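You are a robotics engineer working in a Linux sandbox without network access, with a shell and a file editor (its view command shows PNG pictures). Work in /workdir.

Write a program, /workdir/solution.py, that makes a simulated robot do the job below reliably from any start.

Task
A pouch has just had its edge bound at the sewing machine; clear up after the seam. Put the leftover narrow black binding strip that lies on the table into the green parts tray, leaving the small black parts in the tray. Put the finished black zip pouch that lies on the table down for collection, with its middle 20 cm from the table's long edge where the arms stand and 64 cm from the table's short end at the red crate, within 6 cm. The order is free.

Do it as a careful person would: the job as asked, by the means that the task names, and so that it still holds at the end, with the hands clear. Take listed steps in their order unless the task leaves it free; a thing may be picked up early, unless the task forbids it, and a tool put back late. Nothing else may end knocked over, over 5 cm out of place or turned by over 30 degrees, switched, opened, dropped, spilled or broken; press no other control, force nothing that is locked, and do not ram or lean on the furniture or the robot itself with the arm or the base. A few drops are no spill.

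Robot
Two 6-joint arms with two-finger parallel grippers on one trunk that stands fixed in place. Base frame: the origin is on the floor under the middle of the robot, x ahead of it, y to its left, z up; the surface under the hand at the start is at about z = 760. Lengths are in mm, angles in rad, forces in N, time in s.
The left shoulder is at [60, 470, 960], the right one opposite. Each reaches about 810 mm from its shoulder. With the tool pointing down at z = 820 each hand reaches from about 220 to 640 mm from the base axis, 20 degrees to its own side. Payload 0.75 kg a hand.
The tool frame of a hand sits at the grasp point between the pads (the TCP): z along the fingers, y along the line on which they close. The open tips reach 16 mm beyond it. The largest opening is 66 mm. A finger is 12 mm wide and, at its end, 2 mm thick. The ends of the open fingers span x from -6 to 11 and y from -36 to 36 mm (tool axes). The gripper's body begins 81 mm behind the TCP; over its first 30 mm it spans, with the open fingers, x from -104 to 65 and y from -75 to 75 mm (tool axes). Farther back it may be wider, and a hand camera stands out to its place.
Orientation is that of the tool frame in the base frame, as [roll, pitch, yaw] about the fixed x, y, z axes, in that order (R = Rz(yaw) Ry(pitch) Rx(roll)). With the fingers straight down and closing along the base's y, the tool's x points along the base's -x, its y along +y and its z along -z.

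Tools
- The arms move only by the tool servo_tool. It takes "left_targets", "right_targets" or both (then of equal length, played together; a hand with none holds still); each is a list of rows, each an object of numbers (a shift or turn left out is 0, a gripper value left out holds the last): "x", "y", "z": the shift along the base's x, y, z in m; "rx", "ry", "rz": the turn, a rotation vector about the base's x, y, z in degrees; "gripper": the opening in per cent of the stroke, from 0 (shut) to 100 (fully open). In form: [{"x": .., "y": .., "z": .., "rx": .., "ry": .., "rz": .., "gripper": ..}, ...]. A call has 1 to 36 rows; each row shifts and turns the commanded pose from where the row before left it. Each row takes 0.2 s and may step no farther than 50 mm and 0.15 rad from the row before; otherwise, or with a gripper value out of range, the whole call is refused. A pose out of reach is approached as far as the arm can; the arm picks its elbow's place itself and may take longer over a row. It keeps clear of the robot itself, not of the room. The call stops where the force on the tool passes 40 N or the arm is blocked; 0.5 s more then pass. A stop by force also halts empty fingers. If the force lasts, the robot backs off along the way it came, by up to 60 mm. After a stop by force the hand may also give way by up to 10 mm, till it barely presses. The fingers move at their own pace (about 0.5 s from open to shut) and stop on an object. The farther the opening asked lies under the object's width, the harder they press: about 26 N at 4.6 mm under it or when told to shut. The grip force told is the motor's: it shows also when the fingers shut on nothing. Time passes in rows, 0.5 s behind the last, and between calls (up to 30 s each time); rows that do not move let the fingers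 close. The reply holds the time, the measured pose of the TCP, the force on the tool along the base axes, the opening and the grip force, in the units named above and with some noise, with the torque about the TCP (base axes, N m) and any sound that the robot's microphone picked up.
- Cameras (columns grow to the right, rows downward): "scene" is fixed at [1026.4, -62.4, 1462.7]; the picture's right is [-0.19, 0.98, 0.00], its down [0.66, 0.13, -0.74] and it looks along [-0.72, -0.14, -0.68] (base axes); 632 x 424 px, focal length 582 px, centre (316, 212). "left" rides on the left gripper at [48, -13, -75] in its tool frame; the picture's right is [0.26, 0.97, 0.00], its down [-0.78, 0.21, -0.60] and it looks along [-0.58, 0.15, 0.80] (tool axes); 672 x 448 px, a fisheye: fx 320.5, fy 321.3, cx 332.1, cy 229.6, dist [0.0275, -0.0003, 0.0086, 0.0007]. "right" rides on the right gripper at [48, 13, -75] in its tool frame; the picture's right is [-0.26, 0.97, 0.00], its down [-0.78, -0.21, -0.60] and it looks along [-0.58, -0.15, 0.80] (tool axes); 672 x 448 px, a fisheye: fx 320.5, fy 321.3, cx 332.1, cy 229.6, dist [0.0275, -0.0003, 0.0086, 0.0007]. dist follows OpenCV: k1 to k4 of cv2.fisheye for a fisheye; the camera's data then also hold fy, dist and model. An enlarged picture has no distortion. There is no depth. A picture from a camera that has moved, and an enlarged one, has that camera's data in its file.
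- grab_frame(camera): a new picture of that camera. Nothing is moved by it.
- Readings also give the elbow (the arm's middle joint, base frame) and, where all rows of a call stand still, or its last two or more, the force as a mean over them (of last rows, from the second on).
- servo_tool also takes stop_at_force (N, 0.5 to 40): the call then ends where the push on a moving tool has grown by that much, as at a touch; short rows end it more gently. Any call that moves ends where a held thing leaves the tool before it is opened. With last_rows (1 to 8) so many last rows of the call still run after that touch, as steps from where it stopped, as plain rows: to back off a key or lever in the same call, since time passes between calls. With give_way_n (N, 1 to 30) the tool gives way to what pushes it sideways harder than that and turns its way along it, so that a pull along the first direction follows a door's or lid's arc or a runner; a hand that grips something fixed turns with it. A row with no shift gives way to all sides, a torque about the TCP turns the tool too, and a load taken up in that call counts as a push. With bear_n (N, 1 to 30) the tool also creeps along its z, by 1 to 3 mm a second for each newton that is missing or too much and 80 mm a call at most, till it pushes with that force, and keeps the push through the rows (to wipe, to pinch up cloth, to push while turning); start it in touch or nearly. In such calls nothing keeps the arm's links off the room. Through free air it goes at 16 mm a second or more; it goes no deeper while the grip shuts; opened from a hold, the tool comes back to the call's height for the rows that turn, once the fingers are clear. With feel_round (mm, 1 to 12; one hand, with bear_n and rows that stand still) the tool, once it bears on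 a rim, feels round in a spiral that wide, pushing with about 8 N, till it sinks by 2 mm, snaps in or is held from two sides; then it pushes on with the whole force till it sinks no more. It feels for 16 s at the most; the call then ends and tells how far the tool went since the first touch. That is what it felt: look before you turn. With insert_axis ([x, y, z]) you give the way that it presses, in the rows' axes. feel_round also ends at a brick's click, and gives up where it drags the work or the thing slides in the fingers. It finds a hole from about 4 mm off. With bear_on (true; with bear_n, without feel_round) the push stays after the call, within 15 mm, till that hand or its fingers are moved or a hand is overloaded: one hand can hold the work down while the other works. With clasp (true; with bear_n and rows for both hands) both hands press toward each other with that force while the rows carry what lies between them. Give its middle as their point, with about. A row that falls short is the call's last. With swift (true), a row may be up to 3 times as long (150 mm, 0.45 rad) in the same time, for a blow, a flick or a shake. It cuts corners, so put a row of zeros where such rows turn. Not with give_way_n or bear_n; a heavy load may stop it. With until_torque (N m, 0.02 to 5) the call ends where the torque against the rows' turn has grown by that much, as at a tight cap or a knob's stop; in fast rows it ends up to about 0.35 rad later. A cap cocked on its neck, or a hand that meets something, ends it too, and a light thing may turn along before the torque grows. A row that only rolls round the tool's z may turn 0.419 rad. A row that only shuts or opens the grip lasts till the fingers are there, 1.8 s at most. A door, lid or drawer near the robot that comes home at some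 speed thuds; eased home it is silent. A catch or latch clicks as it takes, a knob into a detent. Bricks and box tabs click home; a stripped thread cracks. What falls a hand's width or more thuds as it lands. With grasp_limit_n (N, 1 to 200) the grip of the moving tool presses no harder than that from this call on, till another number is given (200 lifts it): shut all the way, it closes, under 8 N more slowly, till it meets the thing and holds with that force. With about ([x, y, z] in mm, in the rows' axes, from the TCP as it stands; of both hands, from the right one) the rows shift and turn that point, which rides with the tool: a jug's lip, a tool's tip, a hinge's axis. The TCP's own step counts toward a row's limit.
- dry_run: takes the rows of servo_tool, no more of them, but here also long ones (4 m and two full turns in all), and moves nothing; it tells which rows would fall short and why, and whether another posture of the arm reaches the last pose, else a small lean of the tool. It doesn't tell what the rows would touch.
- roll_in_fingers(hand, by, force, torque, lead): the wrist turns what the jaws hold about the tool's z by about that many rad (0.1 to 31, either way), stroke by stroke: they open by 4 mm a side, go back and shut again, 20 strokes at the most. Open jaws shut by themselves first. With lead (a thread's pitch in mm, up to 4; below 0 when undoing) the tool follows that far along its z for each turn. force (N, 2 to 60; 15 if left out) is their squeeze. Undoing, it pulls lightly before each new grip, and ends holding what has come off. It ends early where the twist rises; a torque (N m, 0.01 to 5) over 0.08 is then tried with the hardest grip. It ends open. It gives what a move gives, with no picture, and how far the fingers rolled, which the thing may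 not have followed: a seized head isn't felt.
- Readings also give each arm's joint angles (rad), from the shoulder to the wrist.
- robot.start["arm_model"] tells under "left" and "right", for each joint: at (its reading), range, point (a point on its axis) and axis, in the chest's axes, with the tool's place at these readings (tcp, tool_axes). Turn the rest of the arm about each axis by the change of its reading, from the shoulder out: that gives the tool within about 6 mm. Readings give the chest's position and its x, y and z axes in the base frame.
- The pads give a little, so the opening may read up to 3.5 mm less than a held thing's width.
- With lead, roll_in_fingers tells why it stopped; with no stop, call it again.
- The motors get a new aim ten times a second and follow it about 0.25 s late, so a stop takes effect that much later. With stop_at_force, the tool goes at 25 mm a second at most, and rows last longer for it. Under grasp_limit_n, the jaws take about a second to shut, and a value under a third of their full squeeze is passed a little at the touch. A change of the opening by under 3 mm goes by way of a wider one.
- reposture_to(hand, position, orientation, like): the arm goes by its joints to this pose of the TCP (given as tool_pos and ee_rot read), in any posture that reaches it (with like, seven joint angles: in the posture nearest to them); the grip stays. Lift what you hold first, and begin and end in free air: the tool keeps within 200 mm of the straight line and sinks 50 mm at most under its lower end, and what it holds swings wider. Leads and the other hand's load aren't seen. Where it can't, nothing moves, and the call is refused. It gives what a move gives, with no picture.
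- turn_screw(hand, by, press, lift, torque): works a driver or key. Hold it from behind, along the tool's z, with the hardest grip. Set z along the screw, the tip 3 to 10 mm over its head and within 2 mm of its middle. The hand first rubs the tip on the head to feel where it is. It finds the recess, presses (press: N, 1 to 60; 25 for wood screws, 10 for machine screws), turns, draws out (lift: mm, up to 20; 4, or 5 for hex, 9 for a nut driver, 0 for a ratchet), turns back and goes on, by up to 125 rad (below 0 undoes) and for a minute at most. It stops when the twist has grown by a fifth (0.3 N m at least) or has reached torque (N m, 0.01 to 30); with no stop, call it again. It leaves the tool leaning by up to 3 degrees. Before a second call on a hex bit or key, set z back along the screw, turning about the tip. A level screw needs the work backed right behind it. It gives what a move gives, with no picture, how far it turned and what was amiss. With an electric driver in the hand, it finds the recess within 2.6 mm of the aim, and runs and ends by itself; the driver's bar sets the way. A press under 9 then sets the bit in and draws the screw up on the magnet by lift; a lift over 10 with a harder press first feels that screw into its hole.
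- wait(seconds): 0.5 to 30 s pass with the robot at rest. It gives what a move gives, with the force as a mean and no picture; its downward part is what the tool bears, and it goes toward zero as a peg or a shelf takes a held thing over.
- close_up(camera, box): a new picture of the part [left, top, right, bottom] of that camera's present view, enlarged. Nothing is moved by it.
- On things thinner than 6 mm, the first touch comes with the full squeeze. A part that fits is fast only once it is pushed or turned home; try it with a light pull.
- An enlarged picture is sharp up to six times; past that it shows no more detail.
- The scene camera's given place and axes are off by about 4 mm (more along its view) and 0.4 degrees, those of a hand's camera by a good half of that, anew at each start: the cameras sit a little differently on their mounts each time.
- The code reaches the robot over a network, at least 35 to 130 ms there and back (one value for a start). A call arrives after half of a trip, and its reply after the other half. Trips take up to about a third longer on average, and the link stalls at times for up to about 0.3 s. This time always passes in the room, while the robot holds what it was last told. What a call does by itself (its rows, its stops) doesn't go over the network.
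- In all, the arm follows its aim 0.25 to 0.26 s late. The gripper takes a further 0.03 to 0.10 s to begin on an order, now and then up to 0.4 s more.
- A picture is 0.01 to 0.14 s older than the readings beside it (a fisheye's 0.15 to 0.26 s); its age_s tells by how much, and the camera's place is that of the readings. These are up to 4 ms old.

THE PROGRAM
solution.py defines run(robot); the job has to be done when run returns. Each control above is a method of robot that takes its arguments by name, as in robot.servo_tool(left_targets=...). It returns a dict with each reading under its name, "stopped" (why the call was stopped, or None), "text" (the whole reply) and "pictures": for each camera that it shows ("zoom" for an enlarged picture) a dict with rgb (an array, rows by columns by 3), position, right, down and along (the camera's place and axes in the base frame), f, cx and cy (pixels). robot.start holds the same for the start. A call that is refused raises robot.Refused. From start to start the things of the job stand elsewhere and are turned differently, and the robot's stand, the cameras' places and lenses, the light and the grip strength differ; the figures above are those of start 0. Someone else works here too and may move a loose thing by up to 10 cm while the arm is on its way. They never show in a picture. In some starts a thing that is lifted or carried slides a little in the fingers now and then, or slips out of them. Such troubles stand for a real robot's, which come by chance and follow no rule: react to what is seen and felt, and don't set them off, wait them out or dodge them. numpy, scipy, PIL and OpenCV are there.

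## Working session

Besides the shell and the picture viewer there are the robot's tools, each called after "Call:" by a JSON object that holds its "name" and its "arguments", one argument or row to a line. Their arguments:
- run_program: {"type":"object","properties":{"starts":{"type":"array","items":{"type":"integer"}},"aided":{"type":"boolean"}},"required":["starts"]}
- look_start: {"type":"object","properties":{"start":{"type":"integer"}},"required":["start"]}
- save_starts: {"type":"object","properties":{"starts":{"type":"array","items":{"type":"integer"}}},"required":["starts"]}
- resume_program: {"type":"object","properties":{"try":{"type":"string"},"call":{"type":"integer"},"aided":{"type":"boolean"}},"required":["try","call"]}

Start 0 reads:
time_s: 0.0
left_tool_pos: [286.3, 45.4, 1053.9]
left_ee_rot: [3.128, -0.007, 3.14]
left_contact_force: [-0.3, 0.0, -1.1]
left_ft_torque: [-0.06, -0.05, 0.0]
left_opening: 65.9
left_grasp_force: 0.0
left_joint angles: [1.08, 0.471, 0.0, 0.922, 0.0, 1.766, 1.079]
left_elbow: [148.5, 304.3, 1201.9]
right_tool_pos: [431.8, -334.4, 1020.1]
right_ee_rot: [-3.14, -0.009, -3.14]
right_contact_force: [-0.2, -0.1, 0.4]
right_ft_torque: [-0.01, 0.04, 0.0]
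right_opening: 65.9
right_grasp_force: 0.1
right_joint angles: [0.349, 0.134, 0.0, 1.534, 0.002, 1.482, 0.347]
right_elbow: [151.2, -434.9, 1251.0]
chest position: [-0.1, 0.0, 959.9]
chest axes: [[1.0, 0.0, 0.0], [0.0, 1.0, 0.0], [0.0, 0.0, 1.0]]
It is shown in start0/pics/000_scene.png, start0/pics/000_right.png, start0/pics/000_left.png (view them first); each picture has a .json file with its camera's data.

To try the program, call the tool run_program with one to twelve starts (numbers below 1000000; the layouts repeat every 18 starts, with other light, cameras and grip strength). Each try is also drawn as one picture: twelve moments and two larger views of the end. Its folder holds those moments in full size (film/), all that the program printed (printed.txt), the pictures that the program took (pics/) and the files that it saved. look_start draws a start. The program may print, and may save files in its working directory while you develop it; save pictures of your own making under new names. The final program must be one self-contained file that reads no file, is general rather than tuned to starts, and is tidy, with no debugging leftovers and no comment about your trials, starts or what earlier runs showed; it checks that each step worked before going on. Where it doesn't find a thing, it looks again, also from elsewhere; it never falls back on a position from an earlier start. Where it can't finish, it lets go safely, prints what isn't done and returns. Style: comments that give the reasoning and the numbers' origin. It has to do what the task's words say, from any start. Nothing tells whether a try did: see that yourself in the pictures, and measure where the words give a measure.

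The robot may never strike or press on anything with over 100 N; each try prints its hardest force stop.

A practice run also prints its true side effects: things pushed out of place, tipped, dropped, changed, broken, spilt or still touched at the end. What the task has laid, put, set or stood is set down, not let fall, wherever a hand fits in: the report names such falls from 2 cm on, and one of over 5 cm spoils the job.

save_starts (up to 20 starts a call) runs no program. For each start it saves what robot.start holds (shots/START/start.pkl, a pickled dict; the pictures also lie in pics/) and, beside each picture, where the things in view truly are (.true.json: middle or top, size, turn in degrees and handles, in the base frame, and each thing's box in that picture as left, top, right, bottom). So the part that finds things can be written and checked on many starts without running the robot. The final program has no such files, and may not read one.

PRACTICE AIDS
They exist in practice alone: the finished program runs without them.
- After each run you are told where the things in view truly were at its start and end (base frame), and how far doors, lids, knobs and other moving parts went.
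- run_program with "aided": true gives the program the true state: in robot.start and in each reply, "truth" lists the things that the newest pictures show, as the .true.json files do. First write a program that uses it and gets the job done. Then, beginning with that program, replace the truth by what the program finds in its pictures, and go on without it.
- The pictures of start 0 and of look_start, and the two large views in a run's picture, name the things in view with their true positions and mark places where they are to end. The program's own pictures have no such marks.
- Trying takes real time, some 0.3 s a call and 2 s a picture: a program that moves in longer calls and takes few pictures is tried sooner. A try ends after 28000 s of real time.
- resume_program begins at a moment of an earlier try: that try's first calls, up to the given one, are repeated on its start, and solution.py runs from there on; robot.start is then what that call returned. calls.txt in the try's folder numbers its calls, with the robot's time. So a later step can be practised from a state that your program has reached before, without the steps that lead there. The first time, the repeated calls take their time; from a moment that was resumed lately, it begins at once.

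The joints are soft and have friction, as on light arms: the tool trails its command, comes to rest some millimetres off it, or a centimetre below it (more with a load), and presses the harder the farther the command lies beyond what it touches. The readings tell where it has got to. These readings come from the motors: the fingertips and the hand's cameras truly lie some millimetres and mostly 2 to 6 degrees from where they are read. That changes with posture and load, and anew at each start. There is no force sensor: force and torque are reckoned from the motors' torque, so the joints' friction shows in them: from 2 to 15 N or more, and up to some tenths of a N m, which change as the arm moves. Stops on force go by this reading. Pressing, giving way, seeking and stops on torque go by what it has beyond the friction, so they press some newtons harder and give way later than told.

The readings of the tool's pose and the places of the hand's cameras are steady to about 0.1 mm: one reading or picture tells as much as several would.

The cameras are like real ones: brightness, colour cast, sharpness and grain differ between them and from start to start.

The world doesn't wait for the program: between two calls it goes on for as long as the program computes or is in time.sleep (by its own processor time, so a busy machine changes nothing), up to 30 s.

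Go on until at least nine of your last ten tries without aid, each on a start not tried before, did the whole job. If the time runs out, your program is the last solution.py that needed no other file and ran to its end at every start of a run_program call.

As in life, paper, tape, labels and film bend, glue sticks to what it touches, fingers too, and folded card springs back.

```bash
cd /workdir; ls -laR . | head -50; cat start0/pics/*.json
```

```text
.:
total 16
drwxr-xr-x  4 agent agent 4096 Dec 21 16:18 .
drwxr-xr-x 22 root  root  4096 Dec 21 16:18 ..
drwxr-xr-x  2 agent agent 4096 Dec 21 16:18 pics
drwxr-xr-x  3 agent agent 4096 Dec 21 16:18 start0

./pics:
total 8
drwxr-xr-x 2 agent agent 4096 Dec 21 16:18 .
drwxr-xr-x 4 agent agent 4096 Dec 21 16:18 ..

./start0:
total 12
drwxr-xr-x 3 agent agent 4096 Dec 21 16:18 .
drwxr-xr-x 4 agent agent 4096 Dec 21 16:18 ..
drwxr-xr-x 2 agent agent 4096 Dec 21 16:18 pics

./start0/pics:
total 1060
drwxr-xr-x 2 agent agent   4096 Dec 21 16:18 .
drwxr-xr-x 3 agent agent   4096 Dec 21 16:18 ..
-rw-r--r-- 1 agent agent    269 Jan  1  1970 000_left.json
-rw-r--r-- 1 agent agent 358085 Jan  1  1970 000_left.png
-rw-r--r-- 1 agent agent    274 Jan  1  1970 000_right.json
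-rw-r--r-- 1 agent agent 362344 Jan  1  1970 000_right.png
-rw-r--r-- 1 agent agent    197 Jan  1  1970 000_scene.json
-rw-r--r-- 1 agent agent 335967 Jan  1  1970 000_scene.png
{"position": [239.1, 32.1, 1127.8], "right": [-0.254, 0.9671, 0.0154], "down": [0.7803, 0.1955, 0.594], "along": [0.5714, 0.1629, -0.8043], "f": 320.5, "cx": 332.1, "cy": 229.6, "fy": 321.3, "dist": [0.0275, -0.0003, 0.0086, 0.0007], "model": "fisheye", "age_s": 0.167}{"position": [385.8, -322.4, 1094.4], "right": [0.2551, 0.9669, -0.0042], "down": [0.7813, -0.2036, 0.5901], "along": [0.5696, -0.1538, -0.8074], "f": 320.5, "cx": 332.1, "cy": 229.6, "fy": 321.3, "dist": [0.0275, -0.0003, 0.0086, 0.0007], "model": "fisheye", "age_s": 0.22}{"position": [1026.4, -62.4, 1462.7], "right": [-0.1906, 0.9817, 0.0], "down": [0.6637, 0.1289, -0.7368], "along": [-0.7233, -0.1404, -0.6761], "f": 582.5, "cx": 316.0, "cy": 212.0, "age_s": 0.076}
```

View /workdir/start0/pics/000_scene.png

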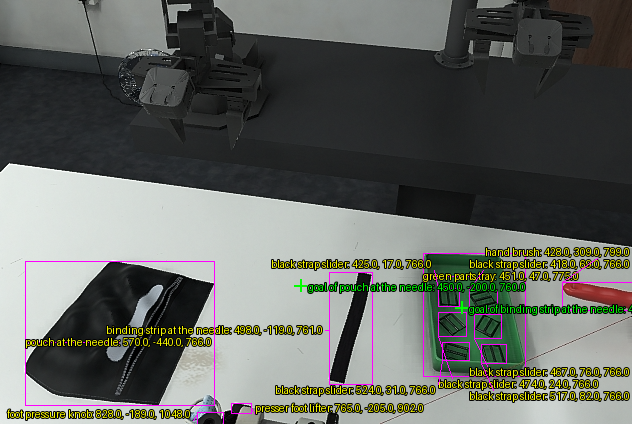

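View /workdir/start0/pics/000_right.png

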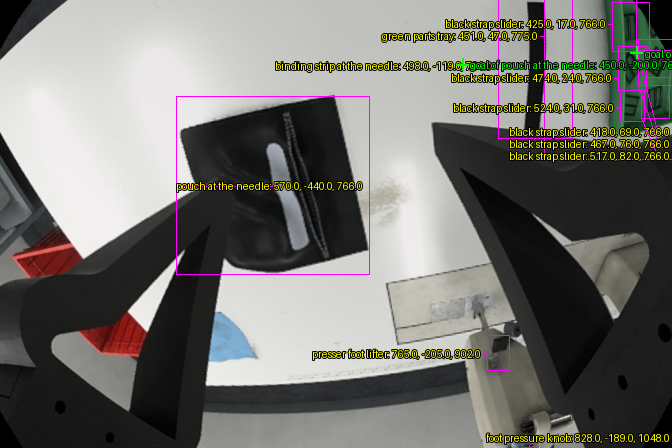

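View /workdir/start0/pics/000_left.png

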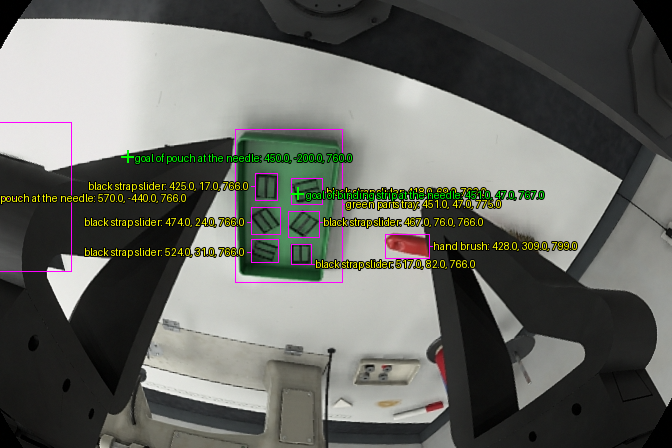

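Call:
{"name": "save_starts", "arguments": {
  "starts": [0,1,2,3,4,5,6,7,8,9,10,11,12,13,14,15,16,17]
}}

```text
shots/0: start.pkl, pics/000_scene.true.json, pics/000_right.true.json, pics/000_left.true.json
shots/1: start.pkl, pics/000_scene.true.json, pics/000_right.true.json, pics/000_left.true.json
shots/2: start.pkl, pics/000_scene.true.json, pics/000_right.true.json, pics/000_left.true.json
shots/3: start.pkl, pics/000_scene.true.json, pics/000_right.true.json, pics/000_left.true.json
shots/4: start.pkl, pics/000_scene.true.json, pics/000_right.true.json, pics/000_left.true.json
shots/5: start.pkl, pics/000_scene.true.json, pics/000_right.true.json, pics/000_left.true.json
shots/6: start.pkl, pics/000_scene.true.json, pics/000_right.true.json, pics/000_left.true.json
shots/7: start.pkl, pics/000_scene.true.json, pics/000_right.true.json, pics/000_left.true.json
shots/8: start.pkl, pics/000_scene.true.json, pics/000_right.true.json, pics/000_left.true.json
shots/9: start.pkl, pics/000_scene.true.json, pics/000_right.true.json, pics/000_left.true.json
shots/10: start.pkl, pics/000_scene.true.json, pics/000_right.true.json, pics/000_left.true.json
shots/11: start.pkl, pics/000_scene.true.json, pics/000_right.true.json, pics/000_left.true.json
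shots/12: start.pkl, pics/000_scene.true.json, pics/000_right.true.json, pics/000_left.true.json
shots/13: start.pkl, pics/000_scene.true.json, pics/000_right.true.json, pics/000_left.true.json
shots/14: start.pkl, pics/000_scene.true.json, pics/000_right.true.json, pics/000_left.true.json
shots/15: start.pkl, pics/000_scene.true.json, pics/000_right.true.json, pics/000_left.true.json
shots/16: start.pkl, pics/000_scene.true.json, pics/000_right.true.json, pics/000_left.true.json
shots/17: start.pkl, pics/000_scene.true.json, pics/000_right.true.json, pics/000_left.true.json
```

```bash
cd /workdir; ls; ls shots/0 shots/0/pics; cat shots/0/pics/*scene.true.json; python3 -c "import sys; print(sys.version)"; python3 -c "import cv2, numpy, scipy; print(cv2.__version__, numpy.__version__, scipy.__version__)"; nproc; free -g; pip list 2>/dev/null
```

```text
pics
shots
start0
shots/0:
pics
start.pkl

shots/0/pics:
000_left.json
000_left.png
000_left.true.json
000_right.json
000_right.png
000_right.true.json
000_scene.json
000_scene.png
000_scene.true.json
{"time_s": 0.0, "things": [{"name": "binding strip at the needle", "centre": [498.0, -119.0, 761.0], "corners": [[397.0, -125.0, 761.0], [598.0, -136.0, 760.0], [599.0, -114.0, 760.0], [398.0, -103.0, 761.0]], "top_z": 762.0, "box": [329, 272, 372, 384]}, {"name": "green parts tray", "centre": [451.0, 47.0, 775.0], "size": [200.0, 120.0, 30.0], "yaw": 8.0, "tilt": 0, "foot_top_z": [760.0, 790.0], "box": [423, 253, 525, 376]}, {"name": "pouch at the needle", "centre": [570.0, -440.0, 766.0], "corners": [[451.0, -527.0, 761.0], [669.0, -549.0, 761.0], [679.0, -348.0, 761.0], [465.0, -344.0, 761.0]], "top_z": 793.0, "box": [25, 261, 214, 405]}, {"name": "table back strip", "top": [382.0, -130.0, 760.0], "size": [1360.0, 256.0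], "yaw": 90.0}, {"name": "black strap slider", "centre": [418.0, 69.0, 766.0], "size": [34.0, 28.0, 4.0], "yaw": 119.0, "tilt": 0, "foot_top_z": [764.0, 768.0], "box": [469, 289, 497, 308]}, {"name": "black strap slider", "centre": [425.0, 17.0, 766.0], "size": [34.0, 28.0, 4.0], "yaw": 8.0, "tilt": 0, "foot_top_z": [764.0, 768.0], "box": [438, 288, 459, 306]}, {"name": "black strap slider", "centre": [467.0, 76.0, 766.0], "size": [34.0, 28.0, 4.0], "yaw": 156.0, "tilt": 0, "foot_top_z": [764.0, 768.0], "box": [474, 314, 501, 338]}, {"name": "black strap slider", "centre": [474.0, 24.0, 766.0], "size": [34.0, 28.0, 4.0], "yaw": 45.0, "tilt": 0, "foot_top_z": [764.0, 768.0], "box": [438, 312, 466, 336]}, {"name": "black strap slider", "centre": [517.0, 82.0, 766.0], "size": [34.0, 28.0, 4.0], "yaw": -167.0, "tilt": 0, "foot_top_z": [764.0, 768.0], "box": [481, 344, 506, 363]}, {"name": "black strap slider", "centre": [524.0, 31.0, 766.0], "size": [34.0, 28.0, 4.0], "yaw": 82.0, "tilt": 0, "foot_top_z": [764.0, 768.0], "box": [442, 342, 469, 360]}, {"name": "presser foot lifter", "centre": [765.0, -205.0, 902.0], "handles": [[743.0, -205.0, 904.0]], "moves": "turns", "axis": [0.0, 1.0, 0.0], "pivot": [799.0, -205.0, 900.0], "now": 84.5, "shut_open": [0.0, 85.0], "box": [231, 403, 251, 413]}, {"name": "hand brush", "centre": [428.0, 309.0, 799.0], "size": [284.0, 36.0, 78.0], "yaw": 90.0, "tilt": 0, "foot_top_z": [760.0, 838.0], "handles": [[428.0, 224.0, 823.0]], "box": [562, 282, 632, 310]}, {"name": "foot pressure knob", "centre": [828.0, -189.0, 1048.0], "handles": [[828.0, -189.0, 1048.0]], "moves": "turns", "axis": [0.0, 0.0, -1.0], "pivot": [828.0, -189.0, 1048.0], "now": 0.0, "shut_open": [-180.0, 180.0], "box": [197, 412, 223, 424]}]}3.13.15 (main, Aug  5 2026, 12:25:43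) [GCC 15.3.0]
4.12.0 2.3.5 1.16.1
2
               total        used        free      shared  buff/cache   available
Mem:               3           0           3           0           0           3
Swap:              0           0           0
```

```bash
cd /workdir; cat > mont.py <<'E'
import cv2, numpy as np, sys
def mont(paths, cols, out, scale=1.0):
    ims=[cv2.imread(p) if isinstance(p,str) else p for p in paths]
    h=max(i.shape[0] for i in ims); w=max(i.shape[1] for i in ims)
    rows=(len(ims)+cols-1)//cols
    M=np.zeros((rows*h,cols*w,3),np.uint8)
    for k,i in enumerate(ims):
        M[k//cols*h:k//cols*h+i.shape[0],k%cols*w:k%cols*w+i.shape[1]]=i
    if scale!=1: M=cv2.resize(M,None,fx=scale,fy=scale,interpolation=cv2.INTER_AREA)
    cv2.imwrite(out,M)
E
mkdir -p v; python3 -c "
from mont import mont
mont([f'shots/{i}/pics/000_scene.png' for i in range(9)],3,'v/sc_a.png')
mont([f'shots/{i}/pics/000_scene.png' for i in range(9,18)],3,'v/sc_b.png')
"
python3 - <<'E'
import json,pickle
for i in range(18):
    T={}
    for c in ['scene','right','left']:
        for t in json.load(open(f'/workdir/shots/{i}/pics/000_{c}.true.json'))['things']:
            T[t['name']]=t
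    s=pickle.load(open(f'/workdir/shots/{i}/start.pkl','rb'))
    print(i, s['left_tool_pos'], s['right_tool_pos'], s['pictures']['scene']['position'])
    for n,t in T.items():
        if n in('black strap slider','presser foot lifter','foot pressure knob'): continue
        print('   ',n,{k:v for k,v in t.items() if k not in('name','box','tilt','foot_top_z','handles')})
E
```

```text
0 [286.3, 45.4, 1053.9] [431.8, -334.4, 1020.1] [1026.4  -62.4 1462.7]
    binding strip at the needle {'centre': [498.0, -119.0, 761.0], 'corners': [[397.0, -125.0, 761.0], [598.0, -136.0, 760.0], [599.0, -114.0, 760.0], [398.0, -103.0, 761.0]], 'top_z': 762.0}
    green parts tray {'centre': [451.0, 47.0, 775.0], 'size': [200.0, 120.0, 30.0], 'yaw': 8.0}
    pouch at the needle {'centre': [570.0, -440.0, 766.0], 'corners': [[451.0, -527.0, 761.0], [669.0, -549.0, 761.0], [679.0, -348.0, 761.0], [465.0, -344.0, 761.0]], 'top_z': 793.0}
    table back strip {'top': [382.0, -130.0, 760.0], 'size': [1360.0, 256.0], 'yaw': 90.0}
    hand brush {'centre': [428.0, 309.0, 799.0], 'size': [284.0, 36.0, 78.0], 'yaw': 90.0}
1 [342.8, 87.2, 1028.8] [304.6, -180.4, 1104.5] [ 888.  -492.1 1478.4]
    binding strip at the needle {'centre': [498.0, -69.0, 761.0], 'corners': [[397.0, -75.0, 761.0], [598.0, -86.0, 760.0], [599.0, -64.0, 760.0], [398.0, -53.0, 761.0]], 'top_z': 762.0}
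    green parts tray {'centre': [397.0, 68.0, 775.0], 'size': [200.0, 120.0, 30.0], 'yaw': -158.0}
    pouch at the needle {'centre': [570.0, -390.0, 766.0], 'corners': [[451.0, -477.0, 761.0], [669.0, -499.0, 761.0], [679.0, -298.0, 761.0], [465.0, -294.0, 761.0]], 'top_z': 793.0}
    table back strip {'top': [382.0, -80.0, 760.0], 'size': [1360.0, 256.0], 'yaw': 90.0}
    hand brush {'centre': [434.0, 359.0, 799.0], 'size': [284.0, 36.0, 78.0], 'yaw': 90.0}
    red thread cone {'centre': [610.0, 415.0, 890.0], 'size': [68.0, 68.0, 120.0], 'yaw': 90.0}
2 [265.1, 118.2, 1072.7] [342.2, -90.0, 1013.3] [ 270.1  587.9 1449.5]
    binding strip at the needle {'centre': [498.0, -19.0, 761.0], 'corners': [[397.0, -25.0, 761.0], [598.0, -36.0, 760.0], [599.0, -14.0, 760.0], [398.0, -3.0, 761.0]], 'top_z': 762.0}
    green parts tray {'centre': [515.0, 164.0, 775.0], 'size': [200.0, 120.0, 30.0], 'yaw': 166.0}
    pouch at the needle {'centre': [570.0, -340.0, 766.0], 'corners': [[451.0, -427.0, 761.0], [669.0, -449.0, 761.0], [679.0, -248.0, 761.0], [465.0, -244.0, 761.0]], 'top_z': 793.0}
    table back strip {'top': [382.0, -30.0, 760.0], 'size': [1360.0, 256.0], 'yaw': 90.0}
3 [349.3, 56.0, 973.9] [356.9, -217.9, 1008.0] [ 865.6  -26.6 1629.6]
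    binding strip at the needle {'centre': [548.0, -119.0, 761.0], 'corners': [[447.0, -125.0, 761.0], [648.0, -136.0, 760.0], [649.0, -114.0, 760.0], [448.0, -103.0, 761.0]], 'top_z': 762.0}
    green parts tray {'centre': [393.0, 13.0, 775.0], 'size': [200.0, 120.0, 30.0], 'yaw': -20.0}
    pouch at the needle {'centre': [620.0, -440.0, 766.0], 'corners': [[501.0, -527.0, 761.0], [719.0, -549.0, 761.0], [729.0, -348.0, 761.0], [515.0, -344.0, 761.0]], 'top_z': 793.0}
    table back strip {'top': [432.0, -130.0, 760.0], 'size': [1360.0, 256.0], 'yaw': 90.0}
    hand brush {'centre': [432.0, 270.0, 799.0], 'size': [284.0, 36.0, 78.0], 'yaw': 90.0}
    red thread cone {'centre': [660.0, 365.0, 890.0], 'size': [68.0, 68.0, 120.0], 'yaw': 90.0}
4 [268.0, 109.5, 1076.8] [278.4, -81.4, 1064.0] [1058.1 -354.4 1345. ]
    binding strip at the needle {'centre': [498.0, -19.0, 761.0], 'corners': [[397.0, -25.0, 761.0], [598.0, -36.0, 760.0], [599.0, -14.0, 760.0], [398.0, -3.0, 761.0]], 'top_z': 762.0}
    green parts tray {'centre': [497.0, 141.0, 775.0], 'size': [200.0, 120.0, 30.0], 'yaw': -97.0}
    pouch at the needle {'centre': [570.0, -340.0, 766.0], 'corners': [[451.0, -427.0, 761.0], [669.0, -448.0, 761.0], [679.0, -248.0, 761.0], [465.0, -244.0, 761.0]], 'top_z': 793.0}
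    table back strip {'top': [382.0, -30.0, 760.0], 'size': [1360.0, 256.0], 'yaw': 90.0}
    hand brush {'centre': [382.0, 348.0, 799.0], 'size': [284.0, 36.0, 78.0], 'yaw': 90.0}
5 [287.3, 40.3, 1064.2] [294.7, -196.4, 1095.4] [ 862.9 -514.9 1555.7]
    binding strip at the needle {'centre': [548.0, -119.0, 761.0], 'corners': [[447.0, -125.0, 761.0], [648.0, -136.0, 760.0], [649.0, -114.0, 760.0], [448.0, -103.0, 761.0]], 'top_z': 762.0}
    green parts tray {'centre': [475.0, 11.0, 775.0], 'size': [200.0, 120.0, 30.0], 'yaw': -16.0}
    pouch at the needle {'centre': [620.0, -440.0, 766.0], 'corners': [[501.0, -527.0, 761.0], [719.0, -549.0, 761.0], [729.0, -348.0, 761.0], [515.0, -344.0, 761.0]], 'top_z': 793.0}
    table back strip {'top': [432.0, -130.0, 760.0], 'size': [1360.0, 256.0], 'yaw': 90.0}
    hand brush {'centre': [354.0, 309.0, 799.0], 'size': [284.0, 36.0, 78.0], 'yaw': 90.0}
6 [322.4, 147.6, 1036.3] [323.3, -144.6, 996.6] [-109.4  500.7 1344. ]
    binding strip at the needle {'centre': [498.0, -19.0, 761.0], 'corners': [[397.0, -25.0, 761.0], [598.0, -36.0, 760.0], [599.0, -14.0, 760.0], [398.0, -3.0, 761.0]], 'top_z': 762.0}
    green parts tray {'centre': [474.0, 137.0, 775.0], 'size': [200.0, 120.0, 30.0], 'yaw': -119.0}
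    pouch at the needle {'centre': [570.0, -340.0, 766.0], 'corners': [[451.0, -427.0, 761.0], [669.0, -449.0, 761.0], [679.0, -248.0, 761.0], [465.0, -244.0, 761.0]], 'top_z': 793.0}
    table back strip {'top': [382.0, -30.0, 760.0], 'size': [1360.0, 256.0], 'yaw': 90.0}
    hand brush {'centre': [452.0, 409.0, 799.0], 'size': [284.0, 36.0, 78.0], 'yaw': 90.0}
7 [331.1, 125.7, 1033.7] [378.4, -177.5, 1001.4] [ 890.9 -580.5 1460.4]
    binding strip at the needle {'centre': [548.0, -69.0, 761.0], 'corners': [[447.0, -75.0, 761.0], [648.0, -86.0, 760.0], [649.0, -64.0, 760.0], [448.0, -53.0, 761.0]], 'top_z': 762.0}
    green parts tray {'centre': [502.0, 83.0, 775.0], 'size': [200.0, 120.0, 30.0], 'yaw': -128.0}
    pouch at the needle {'centre': [620.0, -390.0, 766.0], 'corners': [[501.0, -477.0, 761.0], [719.0, -499.0, 761.0], [729.0, -298.0, 761.0], [515.0, -294.0, 761.0]], 'top_z': 793.0}
    table back strip {'top': [432.0, -80.0, 760.0], 'size': [1360.0, 256.0], 'yaw': 90.0}
    hand brush {'centre': [552.0, 359.0, 799.0], 'size': [284.0, 36.0, 78.0], 'yaw': 90.0}
8 [346.6, 73.0, 1035.6] [324.8, -263.6, 1088.3] [1024.1 -343.3 1491.8]
    binding strip at the needle {'centre': [548.0, -119.0, 761.0], 'corners': [[447.0, -125.0, 761.0], [648.0, -136.0, 760.0], [649.0, -114.0, 760.0], [448.0, -103.0, 761.0]], 'top_z': 762.0}
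    green parts tray {'centre': [408.0, 27.0, 775.0], 'size': [200.0, 120.0, 30.0], 'yaw': -147.0}
    pouch at the needle {'centre': [620.0, -440.0, 766.0], 'corners': [[501.0, -527.0, 761.0], [719.0, -549.0, 761.0], [729.0, -348.0, 761.0], [515.0, -344.0, 761.0]], 'top_z': 793.0}
    table back strip {'top': [432.0, -130.0, 760.0], 'size': [1360.0, 256.0], 'yaw': 90.0}
    hand brush {'centre': [328.0, 309.0, 799.0], 'size': [284.0, 36.0, 78.0], 'yaw': 90.0}
9 [270.1, 105.7, 1087.6] [322.2, -147.1, 1016.3] [ 934.2 -229.2 1590.6]
    binding strip at the needle {'centre': [498.0, -119.0, 761.0], 'corners': [[397.0, -125.0, 761.0], [598.0, -136.0, 760.0], [599.0, -114.0, 760.0], [398.0, -103.0, 761.0]], 'top_z': 762.0}
    green parts tray {'centre': [412.0, 116.0, 775.0], 'size': [200.0, 120.0, 30.0], 'yaw': 11.0}
    pouch at the needle {'centre': [570.0, -440.0, 766.0], 'corners': [[451.0, -527.0, 761.0], [669.0, -549.0, 761.0], [679.0, -348.0, 761.0], [465.0, -344.0, 761.0]], 'top_z': 793.0}
    table back strip {'top': [382.0, -130.0, 760.0], 'size': [1360.0, 256.0], 'yaw': 90.0}
10 [285.1, 53.8, 1065.5] [342.6, -239.7, 1019.6] [ 721.5  309.4 1589.8]
    binding strip at the needle {'centre': [498.0, -119.0, 761.0], 'corners': [[397.0, -125.0, 761.0], [598.0, -136.0, 760.0], [599.0, -114.0, 760.0], [398.0, -103.0, 761.0]], 'top_z': 762.0}
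    green parts tray {'centre': [432.0, 68.0, 775.0], 'size': [200.0, 120.0, 30.0], 'yaw': -106.0}
    pouch at the needle {'centre': [570.0, -440.0, 766.0], 'corners': [[451.0, -527.0, 761.0], [669.0, -549.0, 761.0], [679.0, -348.0, 761.0], [465.0, -344.0, 761.0]], 'top_z': 793.0}
    table back strip {'top': [382.0, -130.0, 760.0], 'size': [1360.0, 256.0], 'yaw': 90.0}
    hand brush {'centre': [305.0, 309.0, 799.0], 'size': [284.0, 36.0, 78.0], 'yaw': 90.0}
11 [310.0, 171.4, 1086.2] [329.2, -130.6, 1051.5] [ 621.5  362.6 1588.4]
    binding strip at the needle {'centre': [498.0, -19.0, 761.0], 'corners': [[397.0, -25.0, 761.0], [598.0, -36.0, 760.0], [599.0, -14.0, 760.0], [398.0, -3.0, 761.0]], 'top_z': 762.0}
    green parts tray {'centre': [429.0, 117.0, 775.0], 'size': [200.0, 120.0, 30.0], 'yaw': -4.0}
    pouch at the needle {'centre': [570.0, -340.0, 766.0], 'corners': [[451.0, -427.0, 761.0], [669.0, -449.0, 761.0], [679.0, -248.0, 761.0], [465.0, -244.0, 761.0]], 'top_z': 793.0}
    table back strip {'top': [382.0, -30.0, 760.0], 'size': [1360.0, 256.0], 'yaw': 90.0}
12 [337.6, 105.9, 975.6] [355.0, -277.1, 1057.4] [ 911.4  306.1 1384.6]
    binding strip at the needle {'centre': [498.0, -119.0, 761.0], 'corners': [[397.0, -125.0, 761.0], [598.0, -136.0, 760.0], [599.0, -114.0, 760.0], [398.0, -103.0, 761.0]], 'top_z': 762.0}
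    green parts tray {'centre': [507.0, 40.0, 775.0], 'size': [200.0, 120.0, 30.0], 'yaw': 10.0}
    pouch at the needle {'centre': [570.0, -440.0, 766.0], 'corners': [[451.0, -527.0, 761.0], [669.0, -549.0, 761.0], [679.0, -348.0, 761.0], [465.0, -344.0, 761.0]], 'top_z': 793.0}
    table back strip {'top': [382.0, -130.0, 760.0], 'size': [1360.0, 256.0], 'yaw': 90.0}
    hand brush {'centre': [507.0, 309.0, 799.0], 'size': [284.0, 36.0, 78.0], 'yaw': 90.0}
    red thread cone {'centre': [610.0, 365.0, 890.0], 'size': [68.0, 68.0, 120.0], 'yaw': 90.0}
13 [347.1, 67.6, 974.1] [385.5, -257.3, 1031.9] [ 723.2  292.1 1598.4]
    binding strip at the needle {'centre': [548.0, -119.0, 761.0], 'corners': [[447.0, -125.0, 761.0], [648.0, -136.0, 760.0], [649.0, -114.0, 760.0], [448.0, -103.0, 761.0]], 'top_z': 762.0}
    green parts tray {'centre': [381.0, 73.0, 775.0], 'size': [200.0, 120.0, 30.0], 'yaw': -2.0}
    pouch at the needle {'centre': [620.0, -440.0, 766.0], 'corners': [[501.0, -527.0, 761.0], [719.0, -549.0, 761.0], [729.0, -348.0, 761.0], [515.0, -344.0, 761.0]], 'top_z': 793.0}
    table back strip {'top': [432.0, -130.0, 760.0], 'size': [1360.0, 256.0], 'yaw': 90.0}
    hand brush {'centre': [432.0, 353.0, 799.0], 'size': [284.0, 36.0, 78.0], 'yaw': 90.0}
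    red thread cone {'centre': [660.0, 365.0, 890.0], 'size': [68.0, 68.0, 120.0], 'yaw': 90.0}
14 [334.6, 117.0, 1047.8] [429.5, -277.9, 1020.2] [1022.7 -435.4 1360.5]
    binding strip at the needle {'centre': [498.0, -69.0, 761.0], 'corners': [[397.0, -75.0, 761.0], [598.0, -86.0, 760.0], [599.0, -64.0, 760.0], [398.0, -53.0, 761.0]], 'top_z': 762.0}
    green parts tray {'centre': [428.0, 86.0, 775.0], 'size': [200.0, 120.0, 30.0], 'yaw': -12.0}
    pouch at the needle {'centre': [570.0, -390.0, 766.0], 'corners': [[451.0, -477.0, 761.0], [669.0, -499.0, 761.0], [679.0, -298.0, 761.0], [465.0, -294.0, 761.0]], 'top_z': 793.0}
    table back strip {'top': [382.0, -80.0, 760.0], 'size': [1360.0, 256.0], 'yaw': 90.0}
    hand brush {'centre': [436.0, 359.0, 799.0], 'size': [284.0, 36.0, 78.0], 'yaw': 90.0}
    red thread cone {'centre': [610.0, 415.0, 890.0], 'size': [68.0, 68.0, 120.0], 'yaw': 90.0}
15 [273.3, 97.0, 1072.5] [320.2, -151.0, 1027.3] [ 675.   343.3 1640. ]
    binding strip at the needle {'centre': [498.0, -69.0, 761.0], 'corners': [[397.0, -75.0, 761.0], [598.0, -86.0, 760.0], [599.0, -64.0, 760.0], [398.0, -53.0, 761.0]], 'top_z': 762.0}
    green parts tray {'centre': [464.0, 157.0, 775.0], 'size': [200.0, 120.0, 30.0], 'yaw': 154.0}
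    pouch at the needle {'centre': [570.0, -390.0, 766.0], 'corners': [[451.0, -477.0, 761.0], [669.0, -499.0, 761.0], [679.0, -298.0, 761.0], [465.0, -294.0, 761.0]], 'top_z': 793.0}
    table back strip {'top': [382.0, -80.0, 760.0], 'size': [1360.0, 256.0], 'yaw': 90.0}
    hand brush {'centre': [288.0, 359.0, 799.0], 'size': [284.0, 36.0, 78.0], 'yaw': 90.0}
16 [260.6, 128.1, 1082.2] [333.1, -119.9, 1026.9] [ 819.7  472.5 1427. ]
    binding strip at the needle {'centre': [498.0, -19.0, 761.0], 'corners': [[397.0, -25.0, 761.0], [598.0, -36.0, 760.0], [599.0, -14.0, 760.0], [398.0, -3.0, 761.0]], 'top_z': 762.0}
    green parts tray {'centre': [519.0, 132.0, 775.0], 'size': [200.0, 120.0, 30.0], 'yaw': -83.0}
    pouch at the needle {'centre': [570.0, -340.0, 766.0], 'corners': [[451.0, -427.0, 761.0], [669.0, -449.0, 761.0], [679.0, -248.0, 761.0], [465.0, -244.0, 761.0]], 'top_z': 793.0}
    table back strip {'top': [382.0, -30.0, 760.0], 'size': [1360.0, 256.0], 'yaw': 90.0}
17 [309.7, 172.6, 1069.9] [334.8, -115.1, 1011.7] [ 844.7 -789.3 1757.5]
    binding strip at the needle {'centre': [498.0, -19.0, 761.0], 'corners': [[397.0, -25.0, 761.0], [598.0, -36.0, 760.0], [599.0, -14.0, 760.0], [398.0, -3.0, 761.0]], 'top_z': 762.0}
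    green parts tray {'centre': [457.0, 194.0, 775.0], 'size': [200.0, 120.0, 30.0], 'yaw': -17.0}
    pouch at the needle {'centre': [570.0, -340.0, 766.0], 'corners': [[451.0, -427.0, 761.0], [669.0, -449.0, 761.0], [679.0, -248.0, 761.0], [465.0, -244.0, 761.0]], 'top_z': 793.0}
    table back strip {'top': [382.0, -30.0, 760.0], 'size': [1360.0, 256.0], 'yaw': 90.0}
```

View /workdir/v/sc_a.png

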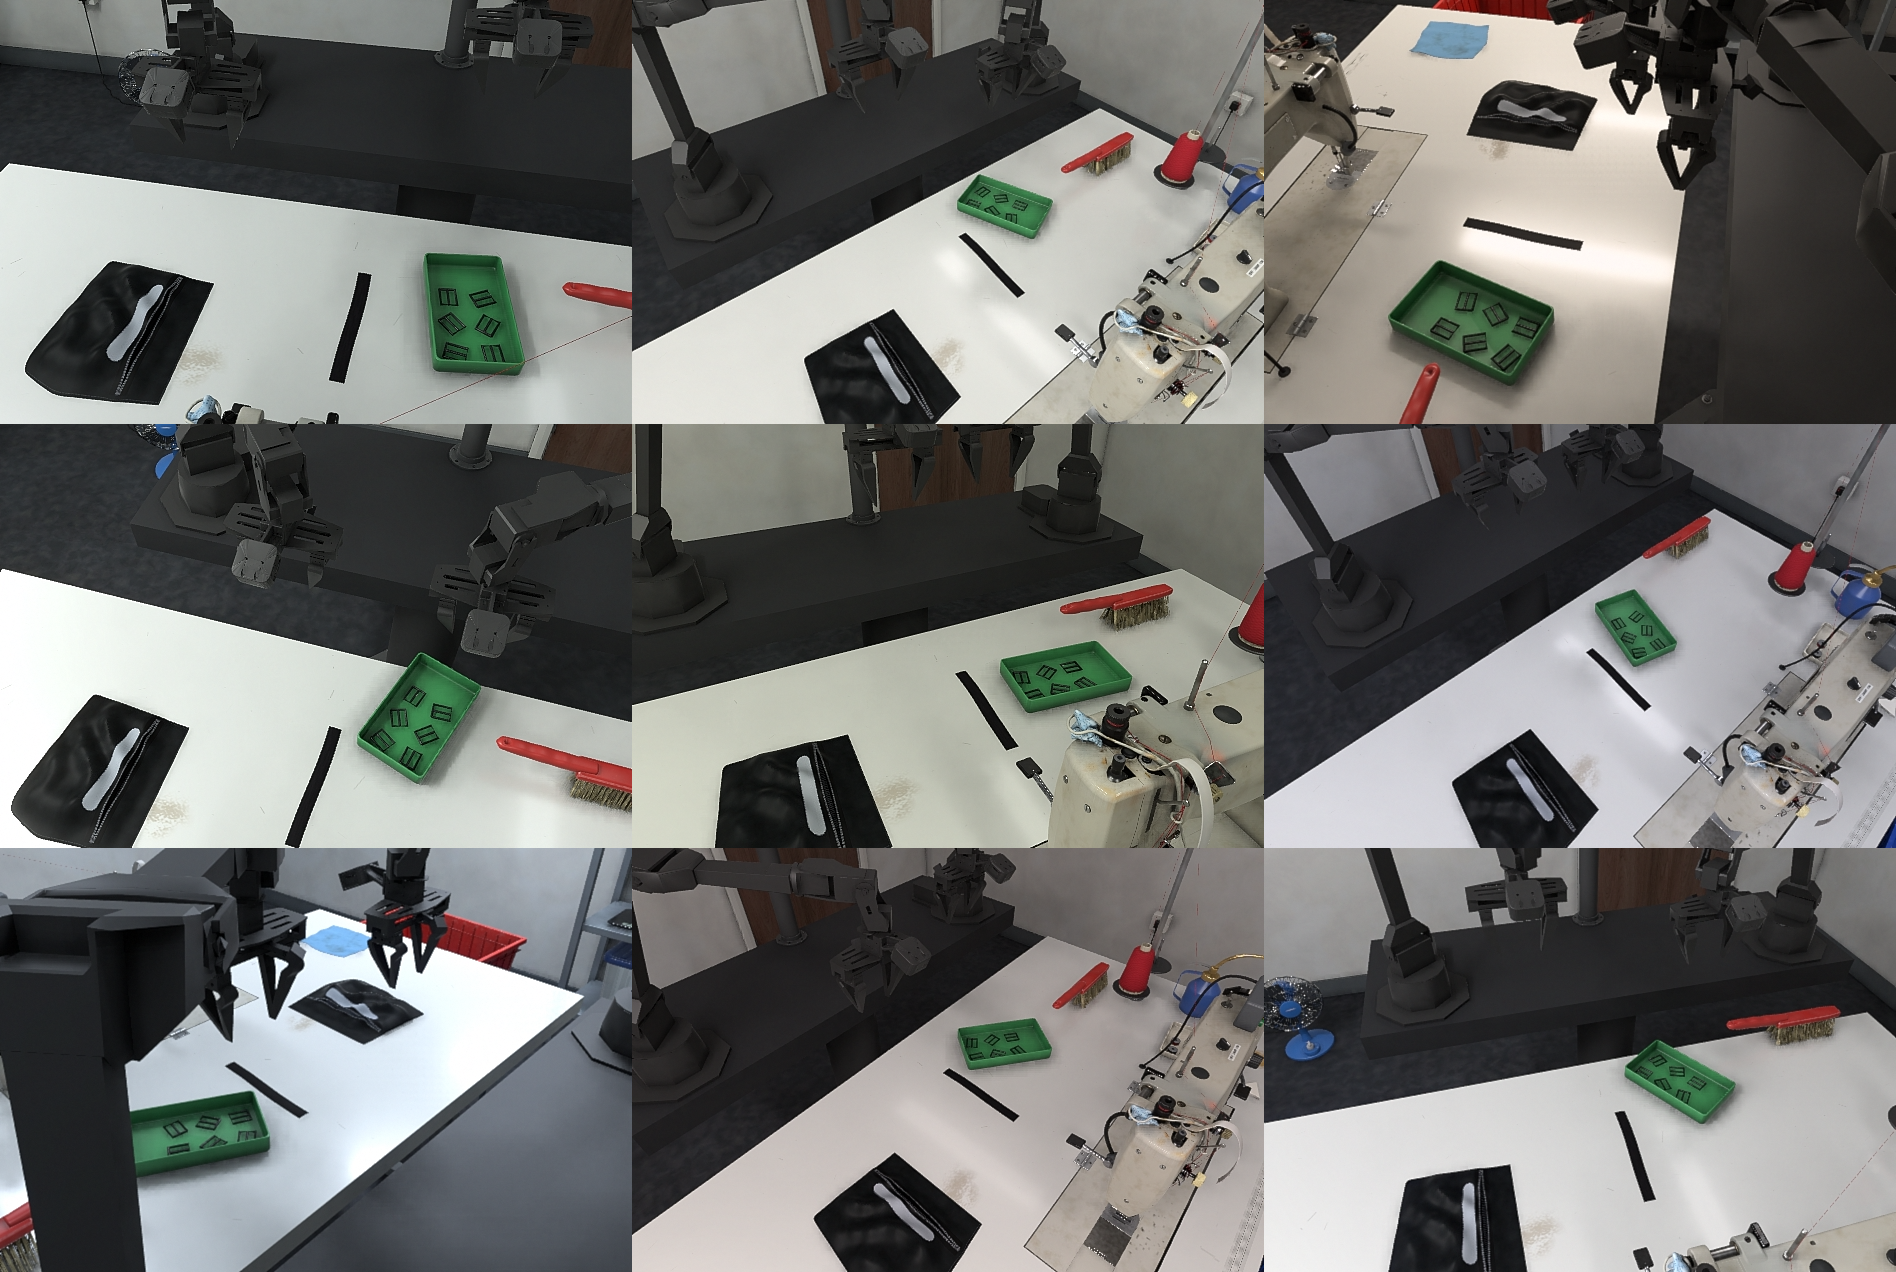

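View /workdir/v/sc_b.png

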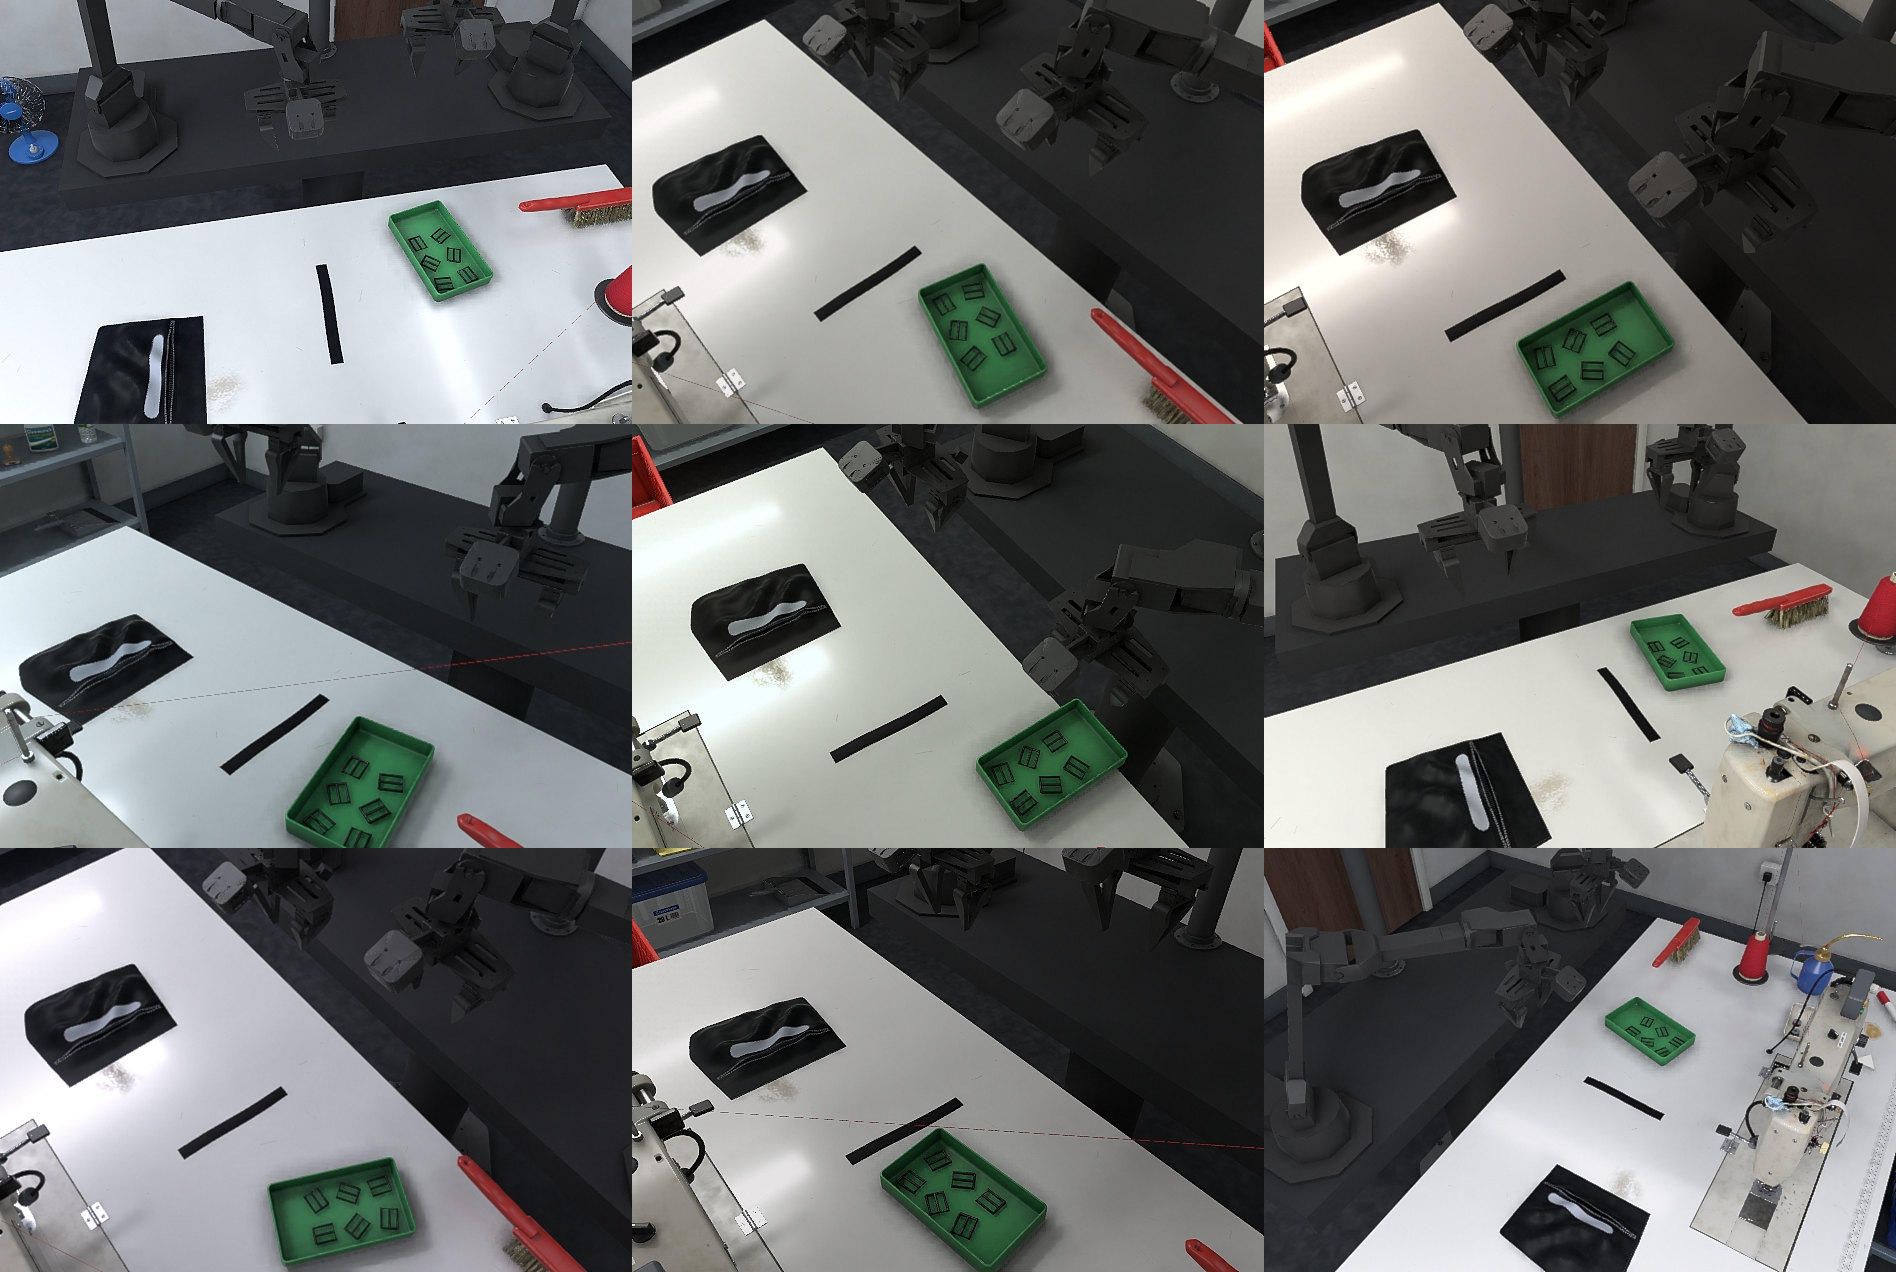

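```bash
cd /workdir; python3 -c "
from mont import mont
mont([f'shots/{i}/pics/000_right.png' for i in [1,2,3,6,9,12]]+[f'shots/{i}/pics/000_left.png' for i in [1,2,3]],3,'v/h_a.png',0.9)
"
python3 - <<'E'
import json,pickle,pprint
s=pickle.load(open('/workdir/shots/0/start.pkl','rb'))
for k,v in s.items():
    if k=='pictures':
        for c,p in v.items(): print(c,{a:(b if a!='rgb' else (b.shape,b.dtype)) for a,b in p.items()})
    else: print(k, repr(v))
E
```

```text
stopped None
text 'time_s: 0.0\nleft_tool_pos: [286.3, 45.4, 1053.9]\nleft_ee_rot: [3.128, -0.007, 3.14]\nleft_contact_force: [-0.3, 0.0, -1.1]\nleft_ft_torque: [-0.06, -0.05, 0.0]\nleft_opening: 65.9\nleft_grasp_force: 0.0\nleft_joint angles: [1.08, 0.471, 0.0, 0.922, 0.0, 1.766, 1.079]\nleft_elbow: [148.5, 304.3, 1201.9]\nright_tool_pos: [431.8, -334.4, 1020.1]\nright_ee_rot: [-3.14, -0.009, -3.14]\nright_contact_force: [-0.2, -0.1, 0.4]\nright_ft_torque: [-0.01, 0.04, 0.0]\nright_opening: 65.9\nright_grasp_force: 0.1\nright_joint angles: [0.349, 0.134, 0.0, 1.534, 0.002, 1.482, 0.347]\nright_elbow: [151.2, -434.9, 1251.0]\nchest position: [-0.1, 0.0, 959.9]\nchest axes: [[1.0, 0.0, 0.0], [0.0, 1.0, 0.0], [0.0, 0.0, 1.0]]'
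time_s 0.0
left_tool_pos [286.3, 45.4, 1053.9]
left_ee_rot [3.128, -0.007, 3.14]
left_contact_force [-0.3, 0.0, -1.1]
left_ft_torque [-0.06, -0.05, 0.0]
left_opening 65.9
left_grasp_force 0.0
left_joint angles [1.08, 0.471, 0.0, 0.922, 0.0, 1.766, 1.079]
left_elbow [148.5, 304.3, 1201.9]
right_tool_pos [431.8, -334.4, 1020.1]
right_ee_rot [-3.14, -0.009, -3.14]
right_contact_force [-0.2, -0.1, 0.4]
right_ft_torque [-0.01, 0.04, 0.0]
right_opening 65.9
right_grasp_force 0.1
right_joint angles [0.349, 0.134, 0.0, 1.534, 0.002, 1.482, 0.347]
right_elbow [151.2, -434.9, 1251.0]
chest position [-0.1, 0.0, 959.9]
chest axes [[1.0, 0.0, 0.0], [0.0, 1.0, 0.0], [0.0, 0.0, 1.0]]
scene {'position': array([1026.4,  -62.4, 1462.7]), 'right': array([-0.1906,  0.9817,  0.    ]), 'down': array([ 0.6637,  0.1289, -0.7368]), 'along': array([-0.7233, -0.1404, -0.6761]), 'f': 582.5, 'cx': 316.0, 'cy': 212.0, 'age_s': 0.076, 'rgb': ((424, 632, 3), dtype('uint8'))}
right {'position': array([ 385.8, -322.4, 1094.4]), 'right': array([ 0.2551,  0.9669, -0.0042]), 'down': array([ 0.7813, -0.2036,  0.5901]), 'along': array([ 0.5696, -0.1538, -0.8074]), 'f': 320.5, 'cx': 332.1, 'cy': 229.6, 'fy': 321.3, 'dist': array([ 0.0275, -0.0003,  0.0086,  0.0007]), 'model': 'fisheye', 'age_s': 0.22, 'rgb': ((448, 672, 3), dtype('uint8'))}
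left {'position': array([ 239.1,   32.1, 1127.8]), 'right': array([-0.254 ,  0.9671,  0.0154]), 'down': array([0.7803, 0.1955, 0.594 ]), 'along': array([ 0.5714,  0.1629, -0.8043]), 'f': 320.5, 'cx': 332.1, 'cy': 229.6, 'fy': 321.3, 'dist': array([ 0.0275, -0.0003,  0.0086,  0.0007]), 'model': 'fisheye', 'age_s': 0.167, 'rgb': ((448, 672, 3), dtype('uint8'))}
arm_model {'left': {'at': [1.08106, 0.47106, 0.0, 0.92101, 0.0, 1.7654, 1.07826], 'range': [[-3.05433, 3.05433], [-1.81514, 1.22173], [0.0, 0.0], [0.03491, 3.10669], [-3.05433, 3.05433], [-1.8326, 2.19911], [-3.05433, 3.05433]], 'point': [[60.0, 470.0, -48.1], [60.0, 470.0, 0.0], [60.0, 470.0, 0.0], [149.0, 303.0, 240.3], [241.6, 129.3, 275.8], [287.9, 42.5, 293.6], [287.1, 44.0, 188.9]], 'axis': [[0.0, 0.0, -1.0], [0.8825, 0.4703, 0.0], [0.0, 0.0, 0.0], [0.8825, 0.4703, 0.0], [-0.4628, 0.8684, -0.1777], [0.8825, 0.4703, 0.0], [0.0075, -0.0141, 0.9999]], 'slides': [False, False, False, False, False, False, False], 'tcp': [286.4, 45.3, 93.9], 'tool_axes': [[-1.0, 0.002, 0.0067], [0.0021, 0.9999, 0.0141], [-0.0067, 0.0141, -0.9999]]}, 'right': {'at': [0.34907, 0.13439, 0.0, 1.53484, 0.00175, 1.48196, 0.34697], 'range': [[-3.05433, 3.05433], [-1.81514, 1.22173], [0.0, 0.0], [0.03491, 3.10669], [-3.05433, 3.05433], [-1.8326, 2.19911], [-3.05433, 3.05433]], 'point': [[60.0, -470.0, -48.0], [60.0, -470.0, 0.0], [60.0, -470.0, 0.0], [153.2, -436.1, 289.3], [340.3, -368.0, 269.7], [433.8, -334.0, 259.9], [432.8, -334.2, 155.1]], 'axis': [[0.0, 0.0, 1.0], [-0.342, 0.9397, 0.0], [0.0, 0.0, 0.0], [-0.342, 0.9397, 0.0], [0.9352, 0.3403, -0.0982], [-0.3418, 0.9398, 0.0018], [-0.0096, -0.0016, -1.0]], 'slides': [False, False, False, False, False, False, False], 'tcp': [431.9, -334.3, 60.1], 'tool_axes': [[-1.0, -0.0011, 0.0088],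 [-0.0011, 1.0, -0.0016], [-0.0088, -0.0016, -1.0]]}}
```

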